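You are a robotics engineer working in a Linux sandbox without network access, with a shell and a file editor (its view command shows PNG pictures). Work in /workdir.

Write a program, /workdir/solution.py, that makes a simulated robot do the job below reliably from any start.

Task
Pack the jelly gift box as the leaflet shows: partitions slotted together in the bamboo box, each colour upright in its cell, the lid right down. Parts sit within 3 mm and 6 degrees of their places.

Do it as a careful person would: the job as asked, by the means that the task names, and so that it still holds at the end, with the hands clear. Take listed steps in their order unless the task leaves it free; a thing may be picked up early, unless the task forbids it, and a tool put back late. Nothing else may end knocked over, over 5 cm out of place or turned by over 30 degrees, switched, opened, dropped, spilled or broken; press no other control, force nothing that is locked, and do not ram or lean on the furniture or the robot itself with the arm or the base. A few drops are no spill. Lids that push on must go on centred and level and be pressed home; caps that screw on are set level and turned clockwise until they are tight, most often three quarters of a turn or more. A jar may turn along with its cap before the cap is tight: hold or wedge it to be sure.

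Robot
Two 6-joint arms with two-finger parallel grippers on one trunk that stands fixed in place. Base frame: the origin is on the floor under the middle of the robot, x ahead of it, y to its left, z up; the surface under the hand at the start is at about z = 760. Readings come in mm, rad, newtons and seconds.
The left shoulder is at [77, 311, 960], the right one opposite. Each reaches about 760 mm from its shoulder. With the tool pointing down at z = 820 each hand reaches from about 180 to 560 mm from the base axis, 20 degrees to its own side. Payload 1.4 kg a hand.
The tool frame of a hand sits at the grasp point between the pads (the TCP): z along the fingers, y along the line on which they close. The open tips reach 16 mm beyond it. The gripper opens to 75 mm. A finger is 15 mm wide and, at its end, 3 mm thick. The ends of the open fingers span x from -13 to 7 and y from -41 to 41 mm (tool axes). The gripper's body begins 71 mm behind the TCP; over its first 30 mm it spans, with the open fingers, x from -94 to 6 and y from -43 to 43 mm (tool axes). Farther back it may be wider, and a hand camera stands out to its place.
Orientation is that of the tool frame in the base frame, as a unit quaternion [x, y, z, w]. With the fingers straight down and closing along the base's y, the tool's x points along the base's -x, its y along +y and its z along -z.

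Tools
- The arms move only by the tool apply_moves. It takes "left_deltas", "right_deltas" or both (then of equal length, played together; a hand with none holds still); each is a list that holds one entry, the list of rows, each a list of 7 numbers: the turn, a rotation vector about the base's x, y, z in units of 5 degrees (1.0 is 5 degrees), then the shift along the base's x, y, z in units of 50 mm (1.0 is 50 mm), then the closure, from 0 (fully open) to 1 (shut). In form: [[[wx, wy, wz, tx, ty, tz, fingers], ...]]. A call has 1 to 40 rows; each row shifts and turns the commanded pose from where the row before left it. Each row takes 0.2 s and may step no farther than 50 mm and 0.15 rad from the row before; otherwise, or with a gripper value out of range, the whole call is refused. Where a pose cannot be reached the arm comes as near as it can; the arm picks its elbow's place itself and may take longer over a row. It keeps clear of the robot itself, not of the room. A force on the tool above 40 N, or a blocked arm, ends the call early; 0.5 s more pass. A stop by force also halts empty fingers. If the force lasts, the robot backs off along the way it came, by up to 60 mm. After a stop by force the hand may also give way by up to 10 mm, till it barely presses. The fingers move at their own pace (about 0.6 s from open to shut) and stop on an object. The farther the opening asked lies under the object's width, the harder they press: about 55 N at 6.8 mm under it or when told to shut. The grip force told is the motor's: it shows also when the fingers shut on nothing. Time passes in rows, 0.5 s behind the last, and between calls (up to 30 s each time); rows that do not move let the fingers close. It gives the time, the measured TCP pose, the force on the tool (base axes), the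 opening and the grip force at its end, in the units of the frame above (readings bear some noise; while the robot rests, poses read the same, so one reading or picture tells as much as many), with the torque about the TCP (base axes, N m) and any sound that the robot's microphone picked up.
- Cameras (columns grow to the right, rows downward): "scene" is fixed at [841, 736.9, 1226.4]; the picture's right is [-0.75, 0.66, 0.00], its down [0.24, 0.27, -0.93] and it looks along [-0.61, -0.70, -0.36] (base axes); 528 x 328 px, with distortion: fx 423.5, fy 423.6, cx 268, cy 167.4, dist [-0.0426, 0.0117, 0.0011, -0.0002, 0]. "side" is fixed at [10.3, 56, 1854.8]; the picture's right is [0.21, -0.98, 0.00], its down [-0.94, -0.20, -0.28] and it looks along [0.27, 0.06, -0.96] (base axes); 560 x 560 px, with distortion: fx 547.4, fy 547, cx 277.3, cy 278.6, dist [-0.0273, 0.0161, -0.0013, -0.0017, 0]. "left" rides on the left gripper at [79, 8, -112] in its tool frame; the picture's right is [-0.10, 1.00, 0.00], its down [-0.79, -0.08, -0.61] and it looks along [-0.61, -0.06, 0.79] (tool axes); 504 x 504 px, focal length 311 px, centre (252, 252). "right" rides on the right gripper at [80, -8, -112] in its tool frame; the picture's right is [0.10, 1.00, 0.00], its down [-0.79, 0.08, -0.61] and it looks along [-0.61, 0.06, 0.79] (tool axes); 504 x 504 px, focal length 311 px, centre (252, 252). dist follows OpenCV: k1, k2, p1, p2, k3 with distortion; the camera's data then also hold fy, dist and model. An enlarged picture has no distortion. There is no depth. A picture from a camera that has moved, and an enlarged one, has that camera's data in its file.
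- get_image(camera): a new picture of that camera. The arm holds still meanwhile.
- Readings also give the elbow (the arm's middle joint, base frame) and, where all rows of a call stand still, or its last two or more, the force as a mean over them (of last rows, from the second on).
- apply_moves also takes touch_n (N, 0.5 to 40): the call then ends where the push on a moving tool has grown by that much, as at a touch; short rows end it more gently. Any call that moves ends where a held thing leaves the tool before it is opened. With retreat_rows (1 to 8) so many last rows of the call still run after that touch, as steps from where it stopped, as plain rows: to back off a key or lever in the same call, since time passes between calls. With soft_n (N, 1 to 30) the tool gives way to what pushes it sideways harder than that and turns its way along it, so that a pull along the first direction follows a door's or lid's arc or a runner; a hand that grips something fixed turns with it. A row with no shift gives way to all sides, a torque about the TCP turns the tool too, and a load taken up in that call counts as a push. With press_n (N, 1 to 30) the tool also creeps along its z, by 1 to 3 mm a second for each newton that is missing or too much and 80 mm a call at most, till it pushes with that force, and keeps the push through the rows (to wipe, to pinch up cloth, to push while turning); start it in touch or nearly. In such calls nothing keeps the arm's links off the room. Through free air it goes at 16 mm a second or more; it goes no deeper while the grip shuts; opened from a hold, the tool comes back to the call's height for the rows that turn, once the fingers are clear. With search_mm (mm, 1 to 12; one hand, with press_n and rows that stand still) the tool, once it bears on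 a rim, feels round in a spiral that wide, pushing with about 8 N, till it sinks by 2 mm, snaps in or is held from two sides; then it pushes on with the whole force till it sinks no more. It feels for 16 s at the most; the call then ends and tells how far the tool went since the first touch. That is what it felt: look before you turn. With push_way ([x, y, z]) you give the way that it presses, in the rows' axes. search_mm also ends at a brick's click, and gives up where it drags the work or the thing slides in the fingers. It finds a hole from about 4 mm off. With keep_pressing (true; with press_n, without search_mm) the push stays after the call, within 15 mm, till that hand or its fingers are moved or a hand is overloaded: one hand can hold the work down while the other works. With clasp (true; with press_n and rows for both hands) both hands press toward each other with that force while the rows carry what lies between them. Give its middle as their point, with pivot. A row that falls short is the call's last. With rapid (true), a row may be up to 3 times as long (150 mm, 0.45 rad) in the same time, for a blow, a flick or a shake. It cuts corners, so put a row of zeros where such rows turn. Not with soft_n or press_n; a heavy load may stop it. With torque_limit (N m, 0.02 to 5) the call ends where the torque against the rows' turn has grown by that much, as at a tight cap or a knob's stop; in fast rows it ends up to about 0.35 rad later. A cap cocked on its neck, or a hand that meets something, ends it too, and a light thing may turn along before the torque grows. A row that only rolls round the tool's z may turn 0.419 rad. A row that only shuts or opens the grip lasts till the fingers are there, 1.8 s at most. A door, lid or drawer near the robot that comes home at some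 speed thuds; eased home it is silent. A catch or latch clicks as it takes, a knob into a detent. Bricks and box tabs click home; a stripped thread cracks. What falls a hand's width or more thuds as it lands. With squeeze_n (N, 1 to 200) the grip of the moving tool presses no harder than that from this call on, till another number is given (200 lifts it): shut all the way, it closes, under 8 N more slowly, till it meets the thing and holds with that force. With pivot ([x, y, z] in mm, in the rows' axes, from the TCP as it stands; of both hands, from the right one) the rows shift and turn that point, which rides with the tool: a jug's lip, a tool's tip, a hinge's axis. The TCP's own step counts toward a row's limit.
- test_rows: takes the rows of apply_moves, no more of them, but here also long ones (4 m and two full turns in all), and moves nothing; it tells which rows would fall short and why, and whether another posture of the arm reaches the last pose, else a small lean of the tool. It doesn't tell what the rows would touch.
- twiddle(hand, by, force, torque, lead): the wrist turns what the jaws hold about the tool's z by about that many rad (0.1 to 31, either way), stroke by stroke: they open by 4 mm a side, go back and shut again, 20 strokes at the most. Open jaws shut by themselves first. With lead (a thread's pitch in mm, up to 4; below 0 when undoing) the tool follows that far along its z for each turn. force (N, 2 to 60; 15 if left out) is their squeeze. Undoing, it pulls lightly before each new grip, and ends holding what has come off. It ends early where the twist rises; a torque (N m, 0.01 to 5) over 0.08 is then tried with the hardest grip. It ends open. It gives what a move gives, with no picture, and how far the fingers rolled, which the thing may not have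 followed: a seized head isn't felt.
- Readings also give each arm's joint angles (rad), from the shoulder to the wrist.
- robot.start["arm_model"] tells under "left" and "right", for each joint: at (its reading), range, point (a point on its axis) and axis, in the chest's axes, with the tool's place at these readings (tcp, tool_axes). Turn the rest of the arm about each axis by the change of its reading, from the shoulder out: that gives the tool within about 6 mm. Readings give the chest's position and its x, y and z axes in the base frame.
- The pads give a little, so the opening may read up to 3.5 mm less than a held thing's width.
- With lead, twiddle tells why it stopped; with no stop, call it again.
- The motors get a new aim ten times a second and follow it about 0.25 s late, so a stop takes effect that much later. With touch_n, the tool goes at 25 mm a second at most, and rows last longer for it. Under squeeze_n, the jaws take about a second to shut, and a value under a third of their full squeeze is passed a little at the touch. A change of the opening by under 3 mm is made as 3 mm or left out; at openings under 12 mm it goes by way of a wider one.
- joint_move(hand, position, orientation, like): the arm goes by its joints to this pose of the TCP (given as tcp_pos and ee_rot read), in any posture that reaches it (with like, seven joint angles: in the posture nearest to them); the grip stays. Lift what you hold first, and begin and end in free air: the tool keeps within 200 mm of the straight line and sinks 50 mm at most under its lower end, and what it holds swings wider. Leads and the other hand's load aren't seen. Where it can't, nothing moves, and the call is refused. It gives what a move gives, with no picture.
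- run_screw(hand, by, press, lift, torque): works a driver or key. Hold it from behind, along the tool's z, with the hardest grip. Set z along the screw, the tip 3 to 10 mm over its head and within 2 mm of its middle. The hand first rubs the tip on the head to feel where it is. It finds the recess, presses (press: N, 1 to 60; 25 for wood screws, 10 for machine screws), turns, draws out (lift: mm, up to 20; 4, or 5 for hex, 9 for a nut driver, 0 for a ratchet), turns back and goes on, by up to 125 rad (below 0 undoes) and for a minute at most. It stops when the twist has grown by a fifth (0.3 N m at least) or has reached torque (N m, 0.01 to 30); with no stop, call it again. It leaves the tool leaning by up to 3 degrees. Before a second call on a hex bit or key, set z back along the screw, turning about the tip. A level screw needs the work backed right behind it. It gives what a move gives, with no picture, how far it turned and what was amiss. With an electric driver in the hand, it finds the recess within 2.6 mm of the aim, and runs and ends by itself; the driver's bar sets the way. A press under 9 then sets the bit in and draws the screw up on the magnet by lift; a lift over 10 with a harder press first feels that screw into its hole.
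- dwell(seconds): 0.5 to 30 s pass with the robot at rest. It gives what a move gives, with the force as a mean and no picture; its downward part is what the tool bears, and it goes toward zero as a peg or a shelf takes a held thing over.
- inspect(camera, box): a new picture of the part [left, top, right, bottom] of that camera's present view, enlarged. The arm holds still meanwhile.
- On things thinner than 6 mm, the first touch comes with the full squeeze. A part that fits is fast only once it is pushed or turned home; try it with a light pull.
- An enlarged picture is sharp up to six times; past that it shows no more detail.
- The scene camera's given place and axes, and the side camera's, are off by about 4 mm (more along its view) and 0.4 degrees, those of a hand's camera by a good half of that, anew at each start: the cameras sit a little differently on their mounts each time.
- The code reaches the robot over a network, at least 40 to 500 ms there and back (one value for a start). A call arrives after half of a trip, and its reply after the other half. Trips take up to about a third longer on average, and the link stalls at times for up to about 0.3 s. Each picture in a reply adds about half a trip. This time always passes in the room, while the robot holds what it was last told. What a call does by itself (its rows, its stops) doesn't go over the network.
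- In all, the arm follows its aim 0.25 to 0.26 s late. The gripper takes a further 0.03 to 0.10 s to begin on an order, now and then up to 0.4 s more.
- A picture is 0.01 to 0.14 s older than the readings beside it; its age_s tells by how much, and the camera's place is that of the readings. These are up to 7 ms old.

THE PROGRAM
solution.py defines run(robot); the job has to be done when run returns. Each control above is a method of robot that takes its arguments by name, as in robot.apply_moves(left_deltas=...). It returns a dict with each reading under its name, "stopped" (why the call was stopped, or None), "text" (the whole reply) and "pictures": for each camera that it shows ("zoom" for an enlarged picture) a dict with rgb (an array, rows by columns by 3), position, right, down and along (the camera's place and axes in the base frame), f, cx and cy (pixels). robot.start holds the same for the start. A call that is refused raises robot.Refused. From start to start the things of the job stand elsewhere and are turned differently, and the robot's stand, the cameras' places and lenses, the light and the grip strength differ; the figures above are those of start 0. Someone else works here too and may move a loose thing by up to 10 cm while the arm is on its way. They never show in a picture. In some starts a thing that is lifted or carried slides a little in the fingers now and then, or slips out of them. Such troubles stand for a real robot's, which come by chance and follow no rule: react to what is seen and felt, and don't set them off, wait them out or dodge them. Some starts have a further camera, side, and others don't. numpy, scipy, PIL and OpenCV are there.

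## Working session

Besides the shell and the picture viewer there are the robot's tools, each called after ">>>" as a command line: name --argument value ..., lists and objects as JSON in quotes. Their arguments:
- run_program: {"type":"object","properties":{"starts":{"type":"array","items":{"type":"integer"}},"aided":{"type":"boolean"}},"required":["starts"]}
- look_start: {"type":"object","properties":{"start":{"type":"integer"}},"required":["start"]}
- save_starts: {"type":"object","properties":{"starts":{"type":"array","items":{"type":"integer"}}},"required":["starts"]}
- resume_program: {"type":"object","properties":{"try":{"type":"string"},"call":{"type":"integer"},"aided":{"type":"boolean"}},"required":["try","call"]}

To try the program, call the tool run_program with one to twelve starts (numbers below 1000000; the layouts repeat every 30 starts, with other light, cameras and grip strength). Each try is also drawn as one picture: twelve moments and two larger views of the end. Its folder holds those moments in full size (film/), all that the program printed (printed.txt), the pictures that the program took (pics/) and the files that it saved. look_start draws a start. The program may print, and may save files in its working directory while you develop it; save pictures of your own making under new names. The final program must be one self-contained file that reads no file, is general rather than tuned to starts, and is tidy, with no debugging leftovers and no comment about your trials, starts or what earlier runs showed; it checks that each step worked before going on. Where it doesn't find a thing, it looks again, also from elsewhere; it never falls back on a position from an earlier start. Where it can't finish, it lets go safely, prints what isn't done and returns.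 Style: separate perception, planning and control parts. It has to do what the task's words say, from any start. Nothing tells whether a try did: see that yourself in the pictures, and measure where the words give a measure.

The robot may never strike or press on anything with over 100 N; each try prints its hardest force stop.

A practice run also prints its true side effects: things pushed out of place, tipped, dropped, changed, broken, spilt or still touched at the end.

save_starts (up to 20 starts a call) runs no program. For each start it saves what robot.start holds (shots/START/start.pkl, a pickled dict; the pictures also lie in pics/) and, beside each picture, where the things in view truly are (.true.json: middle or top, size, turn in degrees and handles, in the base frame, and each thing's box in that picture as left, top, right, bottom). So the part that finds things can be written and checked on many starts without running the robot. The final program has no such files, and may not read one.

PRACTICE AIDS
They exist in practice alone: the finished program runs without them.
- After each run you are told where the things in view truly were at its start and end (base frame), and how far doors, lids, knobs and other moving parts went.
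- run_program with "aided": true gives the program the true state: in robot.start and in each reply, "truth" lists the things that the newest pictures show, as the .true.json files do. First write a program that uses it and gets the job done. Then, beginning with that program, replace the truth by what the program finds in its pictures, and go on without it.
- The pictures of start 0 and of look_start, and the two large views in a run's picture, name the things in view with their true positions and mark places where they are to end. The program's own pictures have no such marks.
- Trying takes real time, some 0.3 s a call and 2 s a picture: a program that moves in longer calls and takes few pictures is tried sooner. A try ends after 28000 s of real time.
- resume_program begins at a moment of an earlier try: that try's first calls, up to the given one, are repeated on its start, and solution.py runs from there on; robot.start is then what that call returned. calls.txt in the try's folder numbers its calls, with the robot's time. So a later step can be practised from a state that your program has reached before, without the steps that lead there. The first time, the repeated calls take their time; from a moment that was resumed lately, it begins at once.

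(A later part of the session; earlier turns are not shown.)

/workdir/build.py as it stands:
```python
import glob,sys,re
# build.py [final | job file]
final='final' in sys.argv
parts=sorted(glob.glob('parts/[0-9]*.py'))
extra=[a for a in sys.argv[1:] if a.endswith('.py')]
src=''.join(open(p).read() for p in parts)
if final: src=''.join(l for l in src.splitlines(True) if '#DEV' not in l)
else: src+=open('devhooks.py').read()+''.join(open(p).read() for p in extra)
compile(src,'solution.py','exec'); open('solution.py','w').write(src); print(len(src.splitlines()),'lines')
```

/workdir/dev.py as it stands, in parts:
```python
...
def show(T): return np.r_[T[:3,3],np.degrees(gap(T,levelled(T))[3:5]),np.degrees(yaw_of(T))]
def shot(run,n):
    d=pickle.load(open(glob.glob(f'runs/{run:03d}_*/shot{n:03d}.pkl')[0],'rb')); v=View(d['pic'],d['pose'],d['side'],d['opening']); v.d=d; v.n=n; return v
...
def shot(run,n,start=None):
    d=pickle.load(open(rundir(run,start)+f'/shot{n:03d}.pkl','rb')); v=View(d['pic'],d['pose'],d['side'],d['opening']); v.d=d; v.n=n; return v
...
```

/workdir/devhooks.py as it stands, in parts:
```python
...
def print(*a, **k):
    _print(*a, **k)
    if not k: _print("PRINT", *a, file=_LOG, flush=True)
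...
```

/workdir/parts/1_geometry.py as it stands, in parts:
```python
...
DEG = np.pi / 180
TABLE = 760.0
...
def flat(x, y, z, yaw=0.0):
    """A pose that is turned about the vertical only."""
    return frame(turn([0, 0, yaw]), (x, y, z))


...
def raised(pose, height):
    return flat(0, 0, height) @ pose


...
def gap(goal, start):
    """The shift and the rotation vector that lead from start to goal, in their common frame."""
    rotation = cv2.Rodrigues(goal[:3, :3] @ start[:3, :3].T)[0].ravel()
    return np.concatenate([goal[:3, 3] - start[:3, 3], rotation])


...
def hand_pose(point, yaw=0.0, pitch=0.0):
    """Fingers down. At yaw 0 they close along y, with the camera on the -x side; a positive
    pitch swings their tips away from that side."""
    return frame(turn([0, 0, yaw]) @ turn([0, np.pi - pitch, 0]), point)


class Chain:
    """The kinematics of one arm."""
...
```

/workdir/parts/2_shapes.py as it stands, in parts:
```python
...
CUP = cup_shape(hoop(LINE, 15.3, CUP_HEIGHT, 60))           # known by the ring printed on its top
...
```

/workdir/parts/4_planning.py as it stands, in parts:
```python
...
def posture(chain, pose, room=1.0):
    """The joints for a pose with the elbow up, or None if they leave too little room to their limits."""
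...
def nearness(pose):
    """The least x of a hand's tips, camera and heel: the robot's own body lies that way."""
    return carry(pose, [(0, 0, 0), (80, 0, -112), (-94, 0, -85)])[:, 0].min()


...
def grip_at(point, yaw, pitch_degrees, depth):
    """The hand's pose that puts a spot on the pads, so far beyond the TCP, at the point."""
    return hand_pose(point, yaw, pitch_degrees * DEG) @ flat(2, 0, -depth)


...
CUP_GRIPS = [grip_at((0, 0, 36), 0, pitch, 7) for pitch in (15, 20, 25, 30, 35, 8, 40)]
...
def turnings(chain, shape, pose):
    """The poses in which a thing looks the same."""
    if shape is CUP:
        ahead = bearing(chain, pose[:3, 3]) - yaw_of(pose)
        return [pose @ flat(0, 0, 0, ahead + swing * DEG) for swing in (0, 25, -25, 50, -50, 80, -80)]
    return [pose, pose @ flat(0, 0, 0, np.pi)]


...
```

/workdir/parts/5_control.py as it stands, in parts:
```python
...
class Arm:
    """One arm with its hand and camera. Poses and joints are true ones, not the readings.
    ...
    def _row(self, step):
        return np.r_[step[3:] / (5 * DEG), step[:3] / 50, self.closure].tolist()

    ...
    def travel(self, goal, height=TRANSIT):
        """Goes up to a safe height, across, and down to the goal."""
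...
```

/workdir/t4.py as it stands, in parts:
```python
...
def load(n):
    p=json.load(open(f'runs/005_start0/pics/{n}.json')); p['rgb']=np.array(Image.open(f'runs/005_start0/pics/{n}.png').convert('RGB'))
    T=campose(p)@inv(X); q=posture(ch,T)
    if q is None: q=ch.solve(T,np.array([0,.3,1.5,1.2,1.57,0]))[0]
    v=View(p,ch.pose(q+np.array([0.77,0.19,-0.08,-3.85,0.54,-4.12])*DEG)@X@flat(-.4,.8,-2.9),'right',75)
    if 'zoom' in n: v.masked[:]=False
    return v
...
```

```bash
cd /workdir && cat devhooks.py dev.py rep.py sh.py && ls runs | tail -20 && ls runs/027_start13 | head -30
```

```text
import pickle, sys
np.set_printoptions(precision=1, suppress=True, linewidth=200)
SHOTS = []
_LOG = open("log.txt", "w")
NAMES = {SHINY_CUP: "SHINY_CUP", BOX: "BOX", CUP: "CUP", LID: "LID", LONG: "LONG", SHORT: "SHORT"}
TRUE = {SHINY_CUP: "jelly cup", BOX: "bamboo box", CUP: "jelly cup", LID: "clear lid", LONG: "long partition", SHORT: "short partition"}
def log(*a): print(*a, file=_LOG, flush=True)
_print = print
def print(*a, **k):
    _print(*a, **k)
    if not k: _print("PRINT", *a, file=_LOG, flush=True)
def keep(view, arm, reply):
    view.n = len(SHOTS)
    SHOTS.append(1)
    pic = reply["pictures"][arm.side]
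    view.truth = reply.get("truth")
    pickle.dump(dict(pic=pic, pose=view.pose, side=arm.side, opening=arm.opening, tool=arm.pose, truth=reply.get("truth"),
                     time=reply.get("time_s"), errors=arm.errors), open("shot%03d.pkl" % view.n, "wb"))
def note(view, shape, fit, guess):
    pickle.dump((view.n, NAMES[shape], fit.pose, guess, fit.support, fit.count), open("fits.pkl", "ab"))
    c = carry(fit.pose, [0, 0, shape.corners[:, 2].max() / 2]); tr = ""
    T = [t for t in view.truth or [] if t["name"].endswith(TRUE[shape])]
    if T:
        t = min(T, key=lambda t: norm(c - t["centre"])); tr = "err %s yaw %s tilt %s" % (c - t["centre"], t["yaw"], t["tilt"])
    if fit.support > .6 or sys._getframe(2).f_code.co_name != "spot": log("    #%d %s" % (view.n, NAMES[shape]), show(fit.pose), "%.2f %d" % (fit.support, fit.count), tr, ["%.2f" % e for e in fit.ends] or "")
def show(T): return np.r_[T[:3,3],np.degrees(gap(T,levelled(T))[3:5]),np.degrees(yaw_of(T))]
import glob,pickle,json,sys,time
from PIL import Image
for _f in sorted(glob.glob('/workdir/parts/[0-9]*.py')): exec(compile(open(_f).read(),_f,'exec'))
np.set_printoptions(precision=2,suppress=True,linewidth=200)
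def campose(p): return frame(Rotation.from_matrix(np.c_[p['right'],p['down'],p['along']]).as_matrix(),p['position'])
def toolpose(r,h): return frame(Rotation.from_quat(r[h+'_ee_rot']).as_matrix(),r[h+'_tcp_pos'])
def draw(view,things,S=2,im=None,col=(255,0,255)):
    if im is None:
        im=view.rgb.copy(); im[view.masked]=im[view.masked]*.7+40
        im=cv2.resize(im.astype(np.uint8),None,fx=S,fy=S,interpolation=cv2.INTER_CUBIC)
    for sh,T in things:
        P=sh.points[~sh.hides(carry(inv(T),view.pose[:3,3]),sh.points)]
        for u in (view.project(carry(T,P))+.5)*S-.5:
            if 0<=u[0]<im.shape[1]-1 and 0<=u[1]<im.shape[0]-1: cv2.circle(im,(int(round(u[0])),int(round(u[1]))),1 if S>2 else 0,col,-1)
    return im
def save(ims,cols,name='v/a.png'):
    ims=list(ims)
    while len(ims)%cols: ims.append(ims[0]*0)
    Image.fromarray(np.vstack([np.hstack(ims[i:i+cols]) for i in range(0,len(ims),cols)])).save(name)
def show(T): return np.r_[T[:3,3],np.degrees(gap(T,levelled(T))[3:5]),np.degrees(yaw_of(T))]
def shot(run,n):
    d=pickle.load(open(glob.glob(f'runs/{run:03d}_*/shot{n:03d}.pkl')[0],'rb')); v=View(d['pic'],d['pose'],d['side'],d['opening']); v.d=d; v.n=n; return v
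def truth(v,name): return [flat(*t['centre'][:2],t['foot_top_z'][0],t['yaw']*DEG) for t in v.d['truth'] if t['name']==name]
def crop(v,things,point,half=40,S=6):
    im=draw(v,things,S); u=((v.project(np.array(point,float))+.5)*S).astype(int); h=half*S
    im=np.pad(im,((h,h),(h,h),(0,0))); u=np.clip(u,0,504*S); return im[u[1]:u[1]+2*h,u[0]:u[0]+2*h]
def face(v,T,xs,zs,y,S,axis='xz',step=2):
    x,z=np.meshgrid(np.arange(xs[0],xs[1],1/S),np.arange(zs[1],zs[0],-1/S))
    P={'xz':[x,x*0+y,z],'xy':[x,z,x*0+y],'yz':[x*0+y,x,z]}[axis]
    im=np.clip(sample(v.rgb,v.project(carry(T,np.dstack(P))),cv2.INTER_CUBIC),0,255).astype(np.uint8).copy()
    for a in range(-130,130,step):
        for b in range(-70,70,step): cv2.circle(im,(int((a-xs[0])*S),int((zs[1]-b)*S)),1 if a%10==0 and b%10==0 else 0,(255,255,0),-1)
    return im
def note(*a): pass
def log(*a): print(*a)
def fits(run,start=None):
    f=open(rundir(run,start)+'/fits.pkl','rb'); out=[]
    while True:
        try: out.append(pickle.load(f))
        except EOFError: return out
def rundir(run,start=None): return glob.glob(f'/workdir/runs/{run:03d}_start{"*" if start is None else start}')[0]
def shot(run,n,start=None):
    d=pickle.load(open(rundir(run,start)+f'/shot{n:03d}.pkl','rb')); v=View(d['pic'],d['pose'],d['side'],d['opening']); v.d=d; v.n=n; return v
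def multi(items,cols,S=1.2,h=380):
    ims=[]
    for run,st,n in items:
        v=shot(run,n,st); im=draw(v,[],S)
        for f in fits(run,st):
            if f[0]==n and f[4]>.3: draw(v,[(globals()[f[1]],f[2])],S,im,(0,255,0) if f[4]>.65 else (255,0,255))
        im=np.ascontiguousarray(im[:int(h*S)]); cv2.putText(im,'%d:%d'%(st,n),(5,18),0,.6,(255,255,0),2); ims.append(im)
    save(ims,cols)
# rep.py run : one line per part, and the true result
import sys,glob,re,pickle,numpy as np
for d in sorted(glob.glob(f'/workdir/runs/{int(sys.argv[1]):03d}_start*'),key=lambda d:int(d.split('start')[1])):
    try: L=open(d+'/log.txt').read()
    except FileNotFoundError: continue
    o=[]
    for l in L.splitlines():
        if l.startswith('calibrated'): o.append('cal'+l.split()[1]+l.split()[2]+':'+l.split()[-1])
        elif l.startswith('====='): w=l.split(); o.append('|'+w[1][:3]+(w[-1] if w[-1]!='0' else ''))
        elif l.startswith('seated'): w=l.split(); o.append(w[1]+'/'+w[2])
        elif l.startswith('PRINT'): o.append('<'+l[6:].replace('Trying again: ','').replace('the ','').replace('partition ','')[:60]+'>')
        elif l.startswith(('board shift','box pinched','SHORT','EVENT')): o.append('['+l+']')
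        elif l.startswith('held moved'):
            v=np.array(re.findall(r'-?[\d.]+',l),float)
            if np.abs(v[:3]).max()>2 or np.abs(v[3:]).max()>2: o.append('(slid %s)'%v)
    print(d.split('_')[-1],len(glob.glob(d+'/shot*')),'pics',' '.join(o))
    # things that jumped between pictures
    last={}; ev=[]
    for f in sorted(glob.glob(d+'/shot*.pkl')):
        T=pickle.load(open(f,'rb'))['truth'] or []
        for t in T:
            if t['name'] in('jelly cup','short partition'):
                if t['tilt']>15 and ('tilt',t['name']) not in last: last['tilt',t['name']]=1; ev.append(f"#{f[-7:-4]} {t['name']} tilt {t['tilt']} at {t['centre']}")
                continue
            c=np.array(t['centre']); p=last.get(t['name'])
            if p is not None and np.linalg.norm(c[:2]-p[:2])>6 and abs(c[2]-p[2])<5 and c[2]<805: ev.append(f"#{f[-7:-4]} {t['name']} {c-p}")
            last[t['name']]=c
    if ev: print('     moved:','; '.join(ev))
# sh.py run[:start] cols scale shots...   draws shots with their fits
from dev import *
r=[int(x) for x in sys.argv[1].split(':')]+[None]; cols=int(sys.argv[2]); S=float(sys.argv[3]); F=fits(r[0],r[1]); ims=[]
for a in sys.argv[4:]:
    raw=a.endswith('r'); n=int(a.rstrip('r')); v=shot(r[0],n,r[1]); im=draw(v,[],S)
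    if not raw:
        for f in F:
            if f[0]==n: draw(v,[(globals()[f[1]],f[2])],S,im,(0,255,0) if f[4]>.65 else (255,0,255))
    im=np.ascontiguousarray(im[:int(380*S)]); cv2.putText(im,str(n),(5,18),0,.6,(255,255,0),2); ims.append(im)
save(ims,cols)
022_start5
022_start6
022_start7
022_start8
023_start7
024_start7
025_start7
026_start7
027_start1
027_start10
027_start11
027_start12
027_start13
027_start16
027_start18
027_start19
027_start2
027_start4
027_start7
027_start9
calls.txt
film
film.png
fits.pkl
log.txt
pics
printed.txt
shot000.pkl
shot001.pkl
shot002.pkl
shot003.pkl
shot004.pkl
shot005.pkl
shot006.pkl
shot007.pkl
shot008.pkl
shot009.pkl
shot010.pkl
shot011.pkl
shot012.pkl
shot013.pkl
shot014.pkl
shot015.pkl
shot016.pkl
shot017.pkl
shot018.pkl
shot019.pkl
shot020.pkl
shot021.pkl
shot022.pkl
```

```bash
cd /workdir && cp -r parts parts_027 && grep -n "SHORT\|fell short\|=====" runs/027_start13/log.txt | head -60
```

```text
15:    #13 SHORT [ 294.  -378.6  766.    -0.    -0.   -90.8] 1.00 50 err [ 0.  -8.6 -0. ] yaw -90.0 tilt 0 ['0.83', '0.77']
16:    #13 SHORT [ 260.3 -377.8  766.1   -0.    -0.   -90.8] 1.00 50 err [ 0.3 -7.8  0.1] yaw -90.0 tilt 0 ['0.78', '0.82']
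17:    #13 SHORT [ 226.5 -377.2  766.1   -0.    -0.   -90.9] 1.00 50 err [ 0.5 -7.2  0.1] yaw -90.0 tilt 0 ['0.70', '0.83']
18:    #13 SHORT [ 328.2 -327.   766.2   -0.     0.   -90.7] 0.98 49 err [34.2 43.   0.2] yaw -90.0 tilt 0 ['-0.19', '0.88']
19:    #13 SHORT [ 327.1 -431.8  765.9   -0.    -0.   -90.7] 1.00 48 err [ 33.1 -61.8  -0.1] yaw -90.0 tilt 0 ['0.85', '0.00']
20:    #13 SHORT [ 327.7 -373.6  766.1    0.    -0.   -90.6] 1.00 50 err [33.7 -3.6  0.1] yaw -90.0 tilt 0 ['0.14', '0.00']
21:    #13 SHORT [ 327.6 -383.7  766.    -0.    -0.   -90.7] 0.98 49 err [ 33.6 -13.7  -0. ] yaw -90.0 tilt 0 ['0.00', '0.27']
22:    #13 SHORT [ 327.9 -350.2  766.1   -0.    -0.   -90.7] 0.96 48 err [33.9 19.8  0.1] yaw -90.0 tilt 0 ['0.00', '0.00']
23:    #13 SHORT [ 327.4 -403.3  765.9   -0.    -0.   -90.7] 0.94 47 err [ 33.4 -33.3  -0.1] yaw -90.0 tilt 0 ['0.00', '0.80']
24:    #13 SHORT [ 328.4 -305.3  766.2   -0.     0.   -90.8] 0.86 43 err [34.4 64.7  0.2] yaw -90.0 tilt 0 ['0.00', '0.00']
25:===== long partition 0
51:===== short partition 0
52:    #20 SHORT [ 294.5 -377.4  766.1   -0.    -0.   -90.9] 1.00 50 err [ 0.5 -7.4  0.1] yaw -90.0 tilt 0 ['0.86', '0.85']
53:    #20 SHORT [ 227.  -376.   766.1   -0.    -0.   -90.9] 1.00 50 err [ 1.  -6.   0.1] yaw -90.0 tilt 0 ['0.76', '0.85']
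54:    #20 SHORT [ 260.8 -376.8  766.    -0.    -0.   -90.9] 1.00 50 err [ 0.8 -6.8  0. ] yaw -90.0 tilt 0 ['0.81', '0.82']
55:    #21 SHORT [ 294.5 -378.9  766.3   -0.    -0.   -91. ] 0.98 49 err [ 0.5 -8.9  0.3] yaw -90.0 tilt 0 ['0.70', '0.91']
59:    #22 SHORT [ 298.6 -380.5  800.6   -0.7   -0.7  -91. ] 1.00 26 err [ 0.5 -8.4  0.6] yaw -90.0 tilt 1 ['0.88']
61:    #23 SHORT [400.2 -33.  843.    0.4   4.8  -0.2] 0.96 25 err [10.1 -8.   2. ] yaw 1.0 tilt 4 ['0.98']
68:    #24 SHORT [399.2 -31.8 797.2   0.4   5.2   0.2] 1.00 26 err [10.2 -7.9  2.2] yaw 1.0 tilt 4 ['0.99']
77:    #25 SHORT [400.6 -30.5 764.7   0.5  -0.   -0.2] 1.00 50 err [10.6 -5.6 -0.3] yaw 1.0 tilt 0 
79:===== short partition 0
80:    #26 SHORT [ 261.6 -378.1  766.1   -0.    -0.   -90.8] 1.00 50 err [ 0.6 -8.1  0.1] yaw -90.0 tilt 0 ['0.77', '0.80']
81:    #26 SHORT [ 227.9 -377.6  766.2   -0.     0.   -90.9] 1.00 50 err [-0.1 -7.6  0.2] yaw -90.0 tilt 0 ['0.77', '0.80']
82:    #27 SHORT [ 261.8 -378.4  766.3   -0.    -0.   -90.9] 1.00 47 err [ 0.8 -8.4  0.3] yaw -90.0 tilt 0 ['0.71', '0.87']
87:    #28 SHORT [ 265.4 -379.4  799.4   -0.6   -0.5  -90.9] 1.00 26 err [ 0.3 -7.3  0.4] yaw -90.0 tilt 1 ['0.90']
89:    #29 SHORT [400.2 -85.1 841.7   0.7   4.6  -0.1] 0.96 25 err [ 9.1 -8.2  0.6] yaw 1.0 tilt 3 ['0.98']
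94:    #30 SHORT [399.1 -84.  796.2   0.6   5.5   0. ] 1.00 26 err [ 9.1 -8.1  0.2] yaw 1.0 tilt 4 ['0.95']
103:    #31 SHORT [400.5 -82.9 765.4   0.4   0.1  -0.2] 1.00 50 err [ 8.6 -7.   0.4] yaw 1.0 tilt 0 
105:===== short partition 0
106:    #32 SHORT [ 228.2 -377.7  766.1   -0.    -0.   -90.9] 1.00 50 err [ 0.2 -7.7  0.1] yaw -90.0 tilt 0 ['0.77', '0.80']
107:    #33 SHORT [ 228.2 -377.4  766.2   -0.    -0.   -90.9] 1.00 50 err [ 0.2 -7.4  0.2] yaw -90.0 tilt 0 ['0.67', '0.87']
111:    #34 SHORT [ 232.1 -379.8  800.7   -0.7   -0.6  -90.9] 1.00 24 err [ 0.  -6.7 -0.3] yaw -90.0 tilt 2 ['0.88']
113:    #35 SHORT [ 397.1 -134.   840.1    0.5    4.7   -0.1] 1.00 24 err [ 8.  -8.1  0.1] yaw 1.0 tilt 3 ['0.93']
119:    #36 SHORT [ 398.5 -135.9  793.9    0.3    5.5    0. ] 1.00 24 err [ 7.6 -8.9 -0.1] yaw 1.0 tilt 4 ['0.98']
124:    #37 SHORT [ 398.3 -137.1  796.1    0.2    4.9   -0.3] 1.00 24 err [ 8.2 -8.1  0.1] yaw 1.0 tilt 4 ['0.92']
133:    #38 SHORT [ 400.5 -135.9  764.7    0.4    0.3   -0.1] 1.00 50 err [ 6.6 -7.9 -0.3] yaw 1.0 tilt 0 
135:===== red cup 0
197:===== purple cup 0
245:===== green cup 0
281:===== orange cup 0
323:===== orange cup 0
333:SHORT [  8.6  15.5 -37.3  -0.    0.   -0. ]
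334:PRINT Trying again: the left arm fell short
335:===== orange cup 1
341:SHORT [  3.1   8.6 -33.4  -0.    0.   -0. ]
342:PRINT Trying again: the left arm fell short
343:===== orange cup 2
350:SHORT [ -4.7   3.6 -30.4  -0.    0.    0. ]
351:PRINT Trying again: the left arm fell short
352:===== orange cup 3
399:===== green cup 0
438:===== purple cup 0
445:===== purple cup 1
532:===== red cup 0
561:===== red cup 0
565:===== purple cup 0
569:===== green cup 0
573:===== orange cup 0
577:===== orange cup 0
581:===== green cup 0
```

```bash
cd /workdir && sed -n 315,365p runs/027_start13/log.txt; sed -n 436,532p runs/027_start13/log.txt | cut -c1-170; head -5 runs/027_start13/calls.txt
```

```text
lowered [ 0.2  0.6 -4.  -2.7 -0.8 -2.5] [ 1.8 -1.   3.1]
    #76 BOX [400.2 -86.4 760.2  -0.    0.1 -90.4] 1.00 88 err [  8.2 -10.4   0.7] yaw -89.0 tilt 0 
    #76 CUP [ 374.9 -112.3  765.3    0.1    0.1  -52.3] 1.00 38 err [ 7.9 -9.3  0.3] yaw 91.0 tilt 0 
held moved [ 0.6 -0.1 -0.   0.   0.   0. ]
standing [ 0.6  0.6 -0.   0.1  0.1  0.3]
    #77 BOX [401.2 -85.3 760.7  -0.    0.2 -90.3] 0.99 107 err [ 9.3 -9.2  1.2] yaw -89.0 tilt 0 
    #77 CUP [ 376.  -111.1  765.8   -0.2    0.1  -90.3] 1.00 60 err [ 9.  -8.   0.8] yaw 91.0 tilt 0 
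seated 0.8 0.1 [-0.   0.8  0.   0.1 -0.1 -0. ]
===== orange cup 0
    #78 CUP [328.3 166.3 761.8   0.    0.1   0. ] 1.00 60 err [11.4 -3.7 -2.2] yaw 65.0 tilt 0 
    #78 CUP [272.3 178.3 762.    0.    0.    0. ] 1.00 60 err [11.3 -2.7 -2. ] yaw 162.0 tilt 0 
    #78 CUP [401.9 225.7 761.9   0.    0.1   0. ] 1.00 60 err [11.9 -5.3 -2.1] yaw 145.0 tilt 0 
    #78 CUP [268.8 240.  763.2  -0.    0.   -0. ] 1.00 39 err [12.8 -2.  -0.8] yaw -95.0 tilt 0 
    #79 CUP [271.  240.5 762.5   0.    0.1   0. ] 1.00 60 err [15.1 -1.5 -1.5] yaw -95.0 tilt 0 
    #79 CUP [274.6 178.8 762.3   0.1   0.1   0. ] 1.00 60 err [13.7 -2.2 -1.7] yaw 162.0 tilt 0 
    #79 CUP [330.1 167.5 762.4   0.1   0.1   0. ] 1.00 60 err [13.1 -2.5 -1.6] yaw 65.0 tilt 0 
    #79 CUP [395.1 161.1 763.2   0.    0.1   0. ] 1.00 60 err [11.2 -2.9 -0.8] yaw -175.0 tilt 0 
    #79 CUP [401.4 226.8 764.1  -0.   -0.    0. ] 1.00 37 err [11.4 -4.2  0.1] yaw 145.0 tilt 0 
SHORT [  8.6  15.5 -37.3  -0.    0.   -0. ]
PRINT Trying again: the left arm fell short
===== orange cup 1
    #80 CUP [270.7 239.7 762.3   0.    0.1   0. ] 1.00 60 err [14.7 -2.3 -1.7] yaw -95.0 tilt 0 
    #80 CUP [273.8 178.  762.4   0.1   0.1   0. ] 0.87 52 err [12.9 -3.  -1.6] yaw 162.0 tilt 0 
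    #80 CUP [329.6 166.3 762.3   0.    0.1   0. ] 1.00 60 err [12.6 -3.7 -1.7] yaw 65.0 tilt 0 
    #80 CUP [394.6 159.8 763.2   0.    0.    0. ] 1.00 60 err [10.6 -4.2 -0.8] yaw -175.0 tilt 0 
    #80 CUP [401.5 225.6 763.8  -0.   -0.    0. ] 1.00 32 err [11.5 -5.4 -0.2] yaw 145.0 tilt 0 
SHORT [  3.1   8.6 -33.4  -0.    0.   -0. ]
PRINT Trying again: the left arm fell short
===== orange cup 2
    #81 CUP [402.7 225.2 761.8   0.    0.1   0. ] 1.00 60 err [12.7 -5.8 -2.2] yaw 145.0 tilt 0 
    #81 CUP [272.8 177.9 762.4   0.   -0.   -0. ] 1.00 55 err [11.8 -3.1 -1.6] yaw 162.0 tilt 0 
    #81 CUP [328.9 165.7 761.7   0.1   0.    0. ] 1.00 60 err [11.9 -4.3 -2.3] yaw 65.0 tilt 0 
    #82 CUP [269.7 240.1 762.2   0.    0.    0. ] 1.00 60 err [13.7 -1.9 -1.8] yaw -95.0 tilt 0 
    #82 CUP [273.  178.3 761.8   0.    0.1   0. ] 1.00 60 err [12.1 -2.7 -2.2] yaw 162.0 tilt 0 
    #82 CUP [402.2 225.6 762.3  -0.    0.1  -0. ] 1.00 60 err [12.2 -5.4 -1.7] yaw 145.0 tilt 0 
SHORT [ -4.7   3.6 -30.4  -0.    0.    0. ]
PRINT Trying again: the left arm fell short
===== orange cup 3
    #83 CUP [269.2 238.9 762.2   0.    0.    0. ] 1.00 60 err [13.2 -3.1 -1.8] yaw -95.0 tilt 0 
    #83 CUP [272.5 177.2 762.1   0.    0.    0. ] 1.00 60 err [11.5 -3.9 -1.9] yaw 162.0 tilt 0 
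    #83 CUP [401.7 224.5 762.    0.    0.1   0. ] 1.00 60 err [11.8 -6.5 -2. ] yaw 145.0 tilt 0 
    #84 CUP [269.7 238.2 761.9   0.    0.1 -16.3] 0.57 34 err [13.7 -3.8 -2.1] yaw -95.0 tilt 0 
    #84 SHINY_CUP [268.4 238.6 763.5   0.    0.  -16.3] 1.00 60 err [12.5 -3.4 -0.5] yaw -95.0 tilt 0 
stroke 4.3 [ -0.7   0.6 -14.1   3.2  11.3   0.6]
stroke 1.8 [ 0.2  0.6 -5.7  5.1  7.  -2.8]
at grip [ 1.6  0.1 -1.3] lean 0
gripped 33.5 [ 2.7 -0.4  0.1]
    #85 CUP [270.4 236.9 797.7   0.   -0.8 -16.1] 0.65 26 err [12.1 -2.1 -0.3] yaw -95.0 tilt 1 
    #85 CUP [272.  235.6 795.7   0.5   0.1 -16.1] 1.00 41 err [14.  -3.5 -2.3] yaw -95.0 tilt 1 
held moved [ 0.8 -0.8 -2.1  0.2  1.1  0. ]
    #86 CUP [426.7 -59.3 819.3  -0.6  -0.1 -44.6] 0.21 8 err [ 8.7 -8.1 -7.7] yaw -122.0 tilt 3 
    #101 CUP [373.2 -57.2 765.    0.1   0.2 -90.1] 1.00 60 err [ 9.2 -8.2  0. ] yaw 162.0 tilt 0 
seated 1.4 0.1 [-0.8 -1.1 -0.1  0.   0.   0. ]
===== purple cup 0
    #102 CUP [272.3 178.2 762.1   0.    0.    0. ] 1.00 60 err [11.3 -2.8 -1.9] yaw 162.0 tilt 0 
    #102 CUP [328.4 166.2 761.9   0.    0.    0. ] 1.00 60 err [11.4 -3.8 -2.1] yaw 65.0 tilt 0 
    #102 CUP [402.  225.7 761.6  -0.    0.1  -0. ] 1.00 60 err [12.  -5.3 -2.4] yaw 145.0 tilt 0 
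    #103 CUP [272.3 178.2 762.1   0.    0.  -29.9] 0.00 0 err [-44.7   8.2  -1.9] yaw 65.0 tilt 0 
    #103 SHINY_CUP [272.2 178.1 762.1   0.    0.  -29.9] 0.00 0 err [-44.8   8.1  -1.9] yaw 65.0 tilt 0 
PRINT Trying again: the purple cup is not where it was
===== purple cup 1
    #104 CUP [274.  108.2 761.9   0.1   0.2   0. ] 1.00 60 err [11.1 -1.9 -2.1] yaw 160.0 tilt 0 
    #104 CUP [329.6 166.3 762.    0.1   0.2   0. ] 1.00 60 err [12.6 -3.7 -2. ] yaw 65.0 tilt 0 
    #104 CUP [401.1 225.5 764.   -0.    0.   -0. ] 1.00 34 err [11.1 -5.5  0. ] yaw 145.0 tilt 0 
    #105 CUP [275.2 104.9 761.3   0.1   0.2 -41.9] 1.00 60 err [12.3 -5.2 -2.7] yaw 160.0 tilt 0 
stroke 0.7 [-0.4  0.6  0.3 -1.6 -1.8 -6.5]
at grip [ 1.5 -0.8  1.2] lean 0
gripped 33.5 [ 3.1 -2.   3.5]
    #106 CUP [277.6 101.5 795.4   0.   -0.1 -41.3] 1.00 41 err [12.5 -6.5 -2.6] yaw 160.0 tilt 1 
held moved [ 0.4 -1.1 -0.   0.   0.   0. ]
    #107 CUP [424.5  -4.6 815.6  -0.1   0.4 -40.1] 1.00 41 err [10.6 -8.6 -1.4] yaw 162.0 tilt 0 
held moved [-0. -0. -0.  0.  0.  0.]
    #107 BOX [399.8 -83.6 759.    0.1   0.4 -90.1] 1.00 137 err [ 8.9 -7.6 -0.5] yaw -89.0 tilt 0 
line up 13.8 [-2.1 -0.3 51.6 -0.1 -0.1 -0.2]
stroke 1.2 [-1.2 -0.3 -0.7  2.9  0.1 -2.7]
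stroke 0.8 [ 0.5 -0.2  1.7 -0.5 -2.7 -0.2]
    #108 CUP [425.6  -5.1 768.4   0.1   0.4 -39.7] 1.00 41 err [10.8 -9.1 -1.6] yaw 162.0 tilt 0 
held moved [ 0.  0. -0.  0. -0. -0.]
    #108 BOX [399.7 -84.4 758.5   0.1   0.2 -90.1] 0.94 103 err [ 8.7 -8.4 -1. ] yaw -89.0 tilt 0 
line up 1.5 [-1.1  1.   4.9 -0.1  0.1  0.2]
stroke 0.6 [ 0.1 -0.6 -0.5  1.3  6.7 -1.4]
    #109 CUP [425.8  -6.  770.6  -0.1  -0.1 -39.7] 1.00 41 err [10.8 -8.9 -1.4] yaw 162.0 tilt 1 
held moved [-0.  0. -0.  0.  0.  0.]
    #109 BOX [399.6 -84.3 758.8   0.1   0.2 -90.1] 0.96 104 err [ 8.6 -8.4 -0.7] yaw -89.0 tilt 0 
line up 0.5 [-0.2  0.4  6.8  0.1 -0.3  0.2]
lowered [ 2.8 -0.8 -3.3 -5.  -5.9 -4.4] [1.4 1.3 4.1]
    #110 BOX [399.5 -84.6 758.2   0.    0.3 -90.1] 0.95 107 err [ 8.6 -8.6 -1.3] yaw -89.0 tilt 0 
    #110 CUP [422.9  -4.8 763.1   0.3   0.5 -39.5] 1.00 41 err [10.  -9.9 -1.9] yaw 162.0 tilt 0 
held moved [-0.   0.  -0.   0.  -0.1 -0. ]
standing [-3.4 -0.5  0.   0.1  0.3  0.4]
    #111 CUP [425.5  -7.3 770.    0.2   0.2 -39.6] 1.00 41 err [10.6 -9.4 -1. ] yaw 162.0 tilt 0 
held moved [ 0.   0.  -0.   0.  -0.1 -0. ]
    #111 BOX [400.  -84.6 759.1   0.    0.2 -90.1] 0.98 109 err [ 9.1 -8.6 -0.4] yaw -89.0 tilt 0 
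line up 1.1 [-0.1 -1.   5.9  0.2  0.1  0.3]
stroke 1.6 [ 0.2  1.5 -0.2 -0.6  3.5 -3. ]
stroke 1.6 [ 0.6 -1.2  1.3  0.2 -5.5 -4.4]
stroke 1.4 [-1.   0.9 -0.3 -4.1  2.8  2.4]
stroke 0.8 [ 0.5 -0.7 -0.8  4.  -0.3 -2. ]
    #112 CUP [425.2  -5.4 770.2  -0.2   0.1 -39.7] 1.00 39 err [10.2 -9.3 -1.8] yaw 157.0 tilt 1 
held moved [-0.  -0.  -0.   0.  -0.1 -0. ]
    #112 BOX [399.6 -84.2 758.6   0.1   0.2 -90.1] 0.96 106 err [ 8.6 -8.2 -0.9] yaw -89.0 tilt 0 
line up 1.1 [-1.   0.3  6.5 -0.2 -0.3  0.2]
lowered [ 1.3 -1.  -3.5 -3.4 -3.1 -1.2] [0.5 0.3 5. ]
    #113 BOX [399.5 -84.4 758.2   0.    0.3 -90.1] 0.93 101 err [ 8.6 -8.4 -1.3] yaw -89.0 tilt 0 
    #113 CUP [424.6  -4.5 763.1   0.2   0.4 -39.7] 1.00 39 err [10.7 -9.6 -1.9] yaw 157.0 tilt 0 
held moved [ 0.1 -0.  -0.   0.   0.   0. ]
standing [-2.2  0.8 -0.   0.1  0.2  0.2]
    #114 CUP [425.2  -5.2 767.1   0.3   0.4 -39.7] 1.00 39 err [10.3 -9.3 -0.9] yaw 157.0 tilt 0 
held moved [-0.  0. -0.  0.  0.  0.]
    #114 BOX [399.9 -84.5 759.2  -0.    0.3 -90.1] 0.96 105 err [ 8.9 -8.5 -0.3] yaw -89.0 tilt 0 
line up 1.9 [-1.6  0.5  3.   0.2  0.3  0.2]
stroke 1.6 [-1.4 -0.1  1.4  0.6  2.8 -4.6]
stroke 3.6 [  2.7  -1.4   2.   -9.1 -10.5  -0.5]
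stroke 0.6 [ 0.6 -0.5 -0.4  4.6  3.7  0.2]
    #115 CUP [425.9  -5.7 770.5  -0.3   0.1 -39.8] 1.00 39 err [10.9 -9.6 -1.5] yaw 157.0 tilt 1 
held moved [-0.  0. -0.  0.  0.  0.]
    #115 BOX [399.7 -84.2 758.6   0.1   0.3 -90.1] 0.95 104 err [ 8.8 -8.2 -0.9] yaw -89.0 tilt 0 
line up 0.7 [-0.5  0.4  7.  -0.2 -0.4  0.1]
lowered [ 1.9 -0.4 -3.6 -3.3 -3.7  3.1] [-3.4  3.4  2.5]
    #116 BOX [400.  -84.3 758.5   0.    0.3 -90.1] 0.93 106 err [ 9.1 -8.3 -1. ] yaw -89.0 tilt 0 
    #116 CUP [424.4  -5.1 763.4   0.2   0.4 -39.9] 1.00 39 err [10.5 -9.2 -1.6] yaw 157.0 tilt 0 
held moved [ 0.1 -0.  -0.   0.  -0.  -0. ]
standing [-2.2 -0.2 -0.   0.1  0.2 -0. ]
    #117 CUP [427.7  -7.4 770.7   0.1   0.1 -39.9] 1.00 39 err [10.7 -9.4 -1.3] yaw 157.0 tilt 0 
held moved [ 0.  0. -0.  0. -0. -0.]
    #117 BOX [400.5 -84.2 759.4  -0.    0.2 -90.1] 0.95 105 err [ 9.5 -8.2 -0.1] yaw -89.0 tilt 0 
line up 1.6 [ 1.6 -0.2  6.4  0.2 -0.  -0. ]
stroke 2.1 [-1.7  1.1 -1.5  2.3 -0.8  2.3]
stroke 1.0 [ 0.5 -0.1  2.3 -9.7 -0.8 -1.7]
stroke 0.8 [-0.6  0.2 -0.5  2.2  3.5 -0.1]
    #118 CUP [427.5  -5.8 770.9  -0.1  -0.  -39.7] 1.00 39 err [10.5 -9.8 -2.1] yaw 157.0 tilt 1 
held moved [-0.  0. -0.  0.  0.  0.]
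    #118 BOX [399.8 -84.2 758.6   0.1   0.3 -90.1] 0.93 98 err [ 8.9 -8.3 -0.9] yaw -89.0 tilt 0 
line up 1.7 [ 0.8  1.3  7.3  0.  -0.3  0.2]
stroke 0.4 [-0.2  0.   0.   0.3  5.6 -2.7]
    #119 CUP [426.6  -5.9 769.9  -0.   -0.1 -39.7] 1.00 39 err [10.6 -8.9 -2.1] yaw 157.0 tilt 0 
held moved [ 0.  0. -0.  0.  0.  0.]
    #119 BOX [399.5 -84.2 758.8   0.1   0.2 -90.1] 0.92 98 err [ 8.6 -8.2 -0.7] yaw -89.0 tilt 0 
line up 1.0 [ 0.5  0.8  6.2  0.1 -0.4  0.2]
lowered [ 0.4 -0.1 -3.2  0.6  5.5 -1.2] [-3.2  2.   2.1]
    #120 BOX [399.6 -84.7 758.4   0.    0.3 -90.2] 0.97 105 err [ 8.7 -8.7 -1.1] yaw -89.0 tilt 0 
    #120 CUP [425.6  -5.5 763.3   0.1   0.1 -39.7] 1.00 39 err [10.6 -9.5 -1.7] yaw 157.0 tilt 0 
held moved [-0.3  0.  -0.   0.   0.1  0. ]
standing [-1.1  0.9 -0.   0.2 -0.1  0.2]
    #121 BOX [400.  -82.6 759.    0.1   0.3 -90. ] 0.99 153 err [ 9.1 -7.6 -0.5] yaw -89.0 tilt 0 
    #121 CUP [425.5  -3.3 763.9   0.1   0.3 -90. ] 1.00 60 err [10.6 -8.3 -1.1] yaw 157.0 tilt 0 
seated 1.4 0.1 [-1.3 -0.6 -0.1  0.   0.   0. ]
===== red cup 0
1 1.9 s apply_moves
2 4.5 s apply_moves
3 4.7 s get_image
4 9.7 s apply_moves
5 9.9 s get_image
```

```bash
cd /workdir && cat > t1.py <<'E'
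from dev import *
st=pickle.load(open('shots/13/start.pkl','rb'))
ch=Chain(st,'left'); print(ch.limits.T)
for n in (79,80,82,83,84,85):
    v=shot(27,n,13); j=posture(ch,v.d['tool'],0); print(n,v.d['time'],show(v.d['tool']),j, v.d['errors'][:6])
cup=flat(270,240,762)
for o in turnings(ch,CUP,cup)[:3]:
  for g in CUP_GRIPS[:5]:
    p=raised(o@flat(-12,0,0)@g,45); print(p[:3,3],posture(ch,p,0),posture(ch,o@g,0),nearness(p))
E
python t1.py; grep -n "" runs/027_start13/calls.txt | awk '$2>440 && $2<520' | head -60
```

```text
[[-2.58 -1.54  0.52 -1.54  0.03 -2.06]
 [ 3.02  2.06  3.05  1.54  3.11  2.06]]
79 None [207.65 184.48 968.99 173.37 -32.27 169.52] [ 0.7  -0.49  2.23  1.07  1.74  0.49] [ 0.02  0.    0.   -0.06  0.02 -0.  ]
80 None [209.57 188.03 969.06 173.61 -30.76 170.02] [ 0.68 -0.5   2.24  1.07  1.73  0.48] [ 0.02  0.    0.   -0.06  0.02 -0.  ]
82 None [ 265.46  176.56  979.82 -154.33   92.2   149.14] [0.54 0.03 1.79 1.3  1.57 0.  ] [ 0.02  0.    0.   -0.06  0.02 -0.  ]
83 None [263.51 175.44 977.83 151.95 -95.94 147.73] [ 0.55  0.04  1.8   1.3   1.57 -0.01] [ 0.02  0.    0.   -0.06  0.02 -0.  ]
84 None [259.69 240.96 879.55 170.77 -49.34 163.92] [ 0.28 -0.27  2.45  0.68  1.56 -0.  ] [ 0.02  0.    0.   -0.06  0.02 -0.  ]
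85 None [ 264.34  238.42  839.76 -171.     49.52  163.83] [ 0.3  -0.16  2.55  0.47  1.58  0.01] [ 0.02  0.    0.   -0.06  0.02 -0.  ]
[254.86 244.33 849.24] [ 0.28 -0.21  2.55  0.55  1.57 -0.  ] [ 0.28 -0.02  2.61  0.29  1.57 -0.  ] 152.70157462243702
[254.35 244.48 848.89] [ 0.28 -0.31  2.62  0.48  1.57 -0.  ] [ 0.28 -0.1   2.69  0.2   1.57 -0.  ] 145.25075380146635
[253.88 244.61 848.5 ] [ 0.28 -0.4   2.7   0.41  1.57 -0.  ] [ 0.28 -0.17  2.78  0.1   1.57 -0.  ] 138.66154622234802
[253.43 244.74 848.06] [ 0.28 -0.5   2.78  0.34  1.57 -0.  ] [ 0.28 -0.24  2.86 -0.01  1.57 -0.  ] 132.9840997334315
[253.03 244.86 847.59] [ 0.28 -0.6   2.86  0.28  1.57 -0.  ] [ 0.28 -0.3   2.95 -0.12  1.57 -0.  ] 128.26162313063327
[254.45 237.53 849.24] [ 0.31 -0.2   2.53  0.57  1.69  0.46] [ 0.29 -0.01  2.6   0.32  1.68  0.43] 149.5077020314071
[253.93 237.45 848.89] [ 0.35 -0.28  2.6   0.51  1.74  0.48] [ 0.32 -0.08  2.67  0.24  1.73  0.45] 141.8540057470687
[253.44 237.37 848.5 ] [ 0.39 -0.36  2.67  0.45  1.79  0.51] [ 0.36 -0.14  2.75  0.15  1.78  0.47] 135.08538323193727
[252.98 237.29 848.06] [ 0.44 -0.43  2.73  0.39  1.86  0.53] [ 0.4  -0.2   2.82  0.06  1.84  0.5 ] 129.253347790359
[252.57 237.23 847.59] [ 0.49 -0.5   2.8   0.34  1.93  0.56] [ 0.45 -0.24  2.9  -0.03  1.9   0.52] 124.40228473352346
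[258.11 250.32 849.24] [ 0.24 -0.2   2.53  0.57  1.45 -0.46] [ 0.27 -0.01  2.6   0.32  1.46 -0.43] 177.87534531494748
[257.71 250.67 848.89] [ 0.21 -0.28  2.6   0.51  1.4  -0.48] [ 0.24 -0.08  2.67  0.24  1.41 -0.45] 172.02356773956478
[257.34 251.   848.5 ] [ 0.17 -0.36  2.67  0.45  1.35 -0.51] [ 0.2  -0.14  2.75  0.15  1.36 -0.48] 166.84848997598453
[256.99 251.3  848.06] [ 0.12 -0.43  2.73  0.39  1.29 -0.53] [ 0.16 -0.2   2.82  0.06  1.3  -0.5 ] 162.3894974907849
[256.67 251.57 847.59] [ 0.06 -0.5   2.8   0.34  1.22 -0.56] [ 0.11 -0.24  2.9  -0.03  1.24 -0.52] 158.68052590919157
221:221 440.4 s test_rows
222:222 441.5 s apply_moves
223:223 444.9 s apply_moves
224:224 445.1 s get_image
225:225 447.8 s apply_moves
226:226 449.8 s apply_moves
227:227 452.1 s apply_moves
228:228 454.4 s apply_moves
229:229 454.7 s get_image
230:230 460.4 s apply_moves
231:231 460.6 s get_image
232:232 463.5 s apply_moves
233:233 463.9 s get_image
234:234 466.4 s apply_moves
235:235 469.0 s apply_moves
236:236 469.2 s get_image
237:237 471.6 s apply_moves
238:238 471.8 s get_image
239:239 473.4 s apply_moves
240:240 476.0 s apply_moves
241:241 477.9 s apply_moves
242:242 478.1 s get_image
243:243 479.7 s apply_moves
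244:244 479.9 s test_rows
245:245 483.3 s apply_moves
246:246 483.5 s get_image
247:247 484.2 s test_rows
248:248 485.3 s apply_moves
249:249 488.1 s apply_moves
250:250 488.3 s get_image
251:251 491.0 s apply_moves
252:252 492.9 s apply_moves
253:253 495.4 s apply_moves
254:254 497.7 s apply_moves
255:255 498.0 s get_image
256:256 503.7 s apply_moves
257:257 503.9 s get_image
258:258 506.9 s apply_moves
259:259 507.1 s get_image
260:260 509.6 s apply_moves
261:261 512.2 s apply_moves
262:262 514.8 s apply_moves
263:263 517.3 s apply_moves
264:264 517.5 s get_image
```

```bash
cd /workdir && cat > e1.py <<'E'

def run(robot):
    arm = Arm(robot, "left")
    arm.travel(hand_pose((330, 240, TABLE + 190), 0.2, 5 * DEG))
    first = True
    for x, y in ((270, 240), (250, 240), (230, 240), (210,240), (250, 310), (230, 310), (210, 310), (250, 170), (230, 170)):
        cup = flat(x, y, 762)
        o = turnings(arm.chain, CUP, cup)[0]
        out = []
        for pitch in (0, 8, 15, 20, 25, 30):
            g = grip_at((0, 0, 36), 0, pitch, 7)
            s = ''
            for p in (raised(o @ flat(-12, 0, 0) @ g, 45), o @ g):
                j = posture(arm.chain, p, 0)
                if j is None: s += ' none'; continue
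                t = robot.test_rows(left_deltas=[[arm._row(gap(p, arm.command))]])["text"]
                ok = 'short' not in t or 'No row' in t
                if first or (not ok and x == 270): print(t); first = False
                s += ' %.2f%s' % (j[2], '' if ok else '*')
            out.append('%d:%s' % (pitch, s))
        print(x, y, ' | '.join(out))
E
python build.py e1.py
```

```text
1464 lines
```

>>> run_program --starts '[13]' --aided true

```text
start 13: the program ran to its end; ended at 27 s after 108 calls; force stops 0; side effects: none; picture: runs/028_start13/film.png
truly, at the start (base frame, mm): bamboo box middle [391.0, -77.0, 773.0], turned -89.0 degrees; jelly cup middle [256.0, 242.0, 783.0], turned -95.0 degrees; jelly cup middle [261.0, 181.0, 783.0], turned 162.0 degrees; jelly cup middle [245.0, 109.0, 783.0], turned -15.0 degrees; jelly cup middle [323.0, 237.0, 783.0], turned 25.0 degrees; jelly cup middle [312.0, 103.0, 783.0], turned 105.0 degrees; jelly cup middle [390.0, 231.0, 783.0], turned 145.0 degrees; jelly cup middle [384.0, 164.0, 783.0], turned -175.0 degrees; jelly cup middle [387.0, 102.0, 783.0], turned 113.0 degrees; long partition middle [328.0, -370.0, 777.0], turned -90.0 degrees; short partition middle [226.0, -370.0, 777.0], turned -90.0 degrees; short partition middle [260.0, -370.0, 777.0], turned -90.0 degrees; short partition middle [294.0, -370.0, 777.0], turned -90.0 degrees; clear lid middle [433.0, -370.0, 799.0], turned -90.0 degrees; partition board middle [355.0, -370.0, 767.0], turned -90.0 degrees; blue jelly cup middle [317.0, 170.0, 783.0], turned 65.0 degrees
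truly, at the end (base frame, mm): bamboo box middle [391.0, -77.0, 773.0], turned -89.0 degrees; jelly cup middle [256.0, 242.0, 783.0], turned -95.0 degrees; jelly cup middle [261.0, 181.0, 783.0], turned 162.0 degrees; jelly cup middle [245.0, 109.0, 783.0], turned -15.0 degrees; jelly cup middle [323.0, 237.0, 783.0], turned 25.0 degrees; jelly cup middle [312.0, 103.0, 783.0], turned 105.0 degrees; jelly cup middle [390.0, 231.0, 783.0], turned 145.0 degrees; jelly cup middle [384.0, 164.0, 783.0], turned -175.0 degrees; jelly cup middle [387.0, 102.0, 783.0], turned 113.0 degrees; long partition middle [328.0, -370.0, 777.0], turned -90.0 degrees; short partition middle [226.0, -370.0, 777.0], turned -90.0 degrees; short partition middle [260.0, -370.0, 777.0], turned -90.0 degrees; short partition middle [294.0, -370.0, 777.0], turned -90.0 degrees; clear lid middle [433.0, -370.0, 799.0], turned -90.0 degrees; blue jelly cup middle [317.0, 170.0, 783.0], turned 65.0 degrees; jelly tray middle [317.0, 170.0, 766.0], turned -95.0 degrees
every row is in reach
left hand would fall short: row 1 (row 1: the arm would meet the robot's body; short by 10.0 mm and 0.035 rad; no clear posture reaches the last pose from here; it does with the tool turned by [-0.105, 0.227, -0.087] rad about the base axes)
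270 240 0: 2.32 2.35 | 8: 2.44 2.49 | 15: 2.55 2.61 | 20: 2.62 2.69 | 25: 2.70 2.78 | 30: 2.78 2.86*
250 240 0: 2.39 2.43 | 8: 2.50 2.56 | 15: 2.61* 2.68 | 20: 2.68* 2.76 | 25: 2.75* 2.84 | 30: 2.82* 2.93*
230 240 0: 2.46 2.51 | 8: 2.57* 2.63 | 15: 2.66* 2.74 | 20: 2.73* 2.82* | 25: 2.80* 2.90* | 30: 2.86* 2.98*
210 240 0: 2.52* 2.58* | 8: 2.63* 2.70* | 15: 2.71* 2.81* | 20: 2.78* 2.88* | 25: 2.84* 2.96* | 30: 2.89* 3.03*
250 310 0: 2.42 2.47 | 8: 2.53* 2.60 | 15: 2.63* 2.71 | 20: 2.70* 2.79 | 25: 2.77* 2.87* | 30: 2.84* 2.95*
230 310 0: 2.49* 2.55 | 8: 2.60* 2.67 | 15: 2.69* 2.78* | 20: 2.76* 2.86* | 25: 2.82* 2.93* | 30: 2.88* 3.01*
210 310 0: 2.56* 2.62* | 8: 2.66* 2.74* | 15: 2.74* 2.84* | 20: 2.80* 2.92* | 25: 2.85* 2.99* | 30: 2.91* none
250 170 0: 2.27 2.30 | 8: 2.39 2.44 | 15: 2.51 2.56 | 20: 2.59 2.65 | 25: 2.67 2.74 | 30: 2.75 2.82*
230 170 0: 2.33 2.37 | 8: 2.45 2.50 | 15: 2.56 2.62 | 20: 2.64* 2.71 | 25: 2.71* 2.79 | 30: 2.79* 2.88*
```

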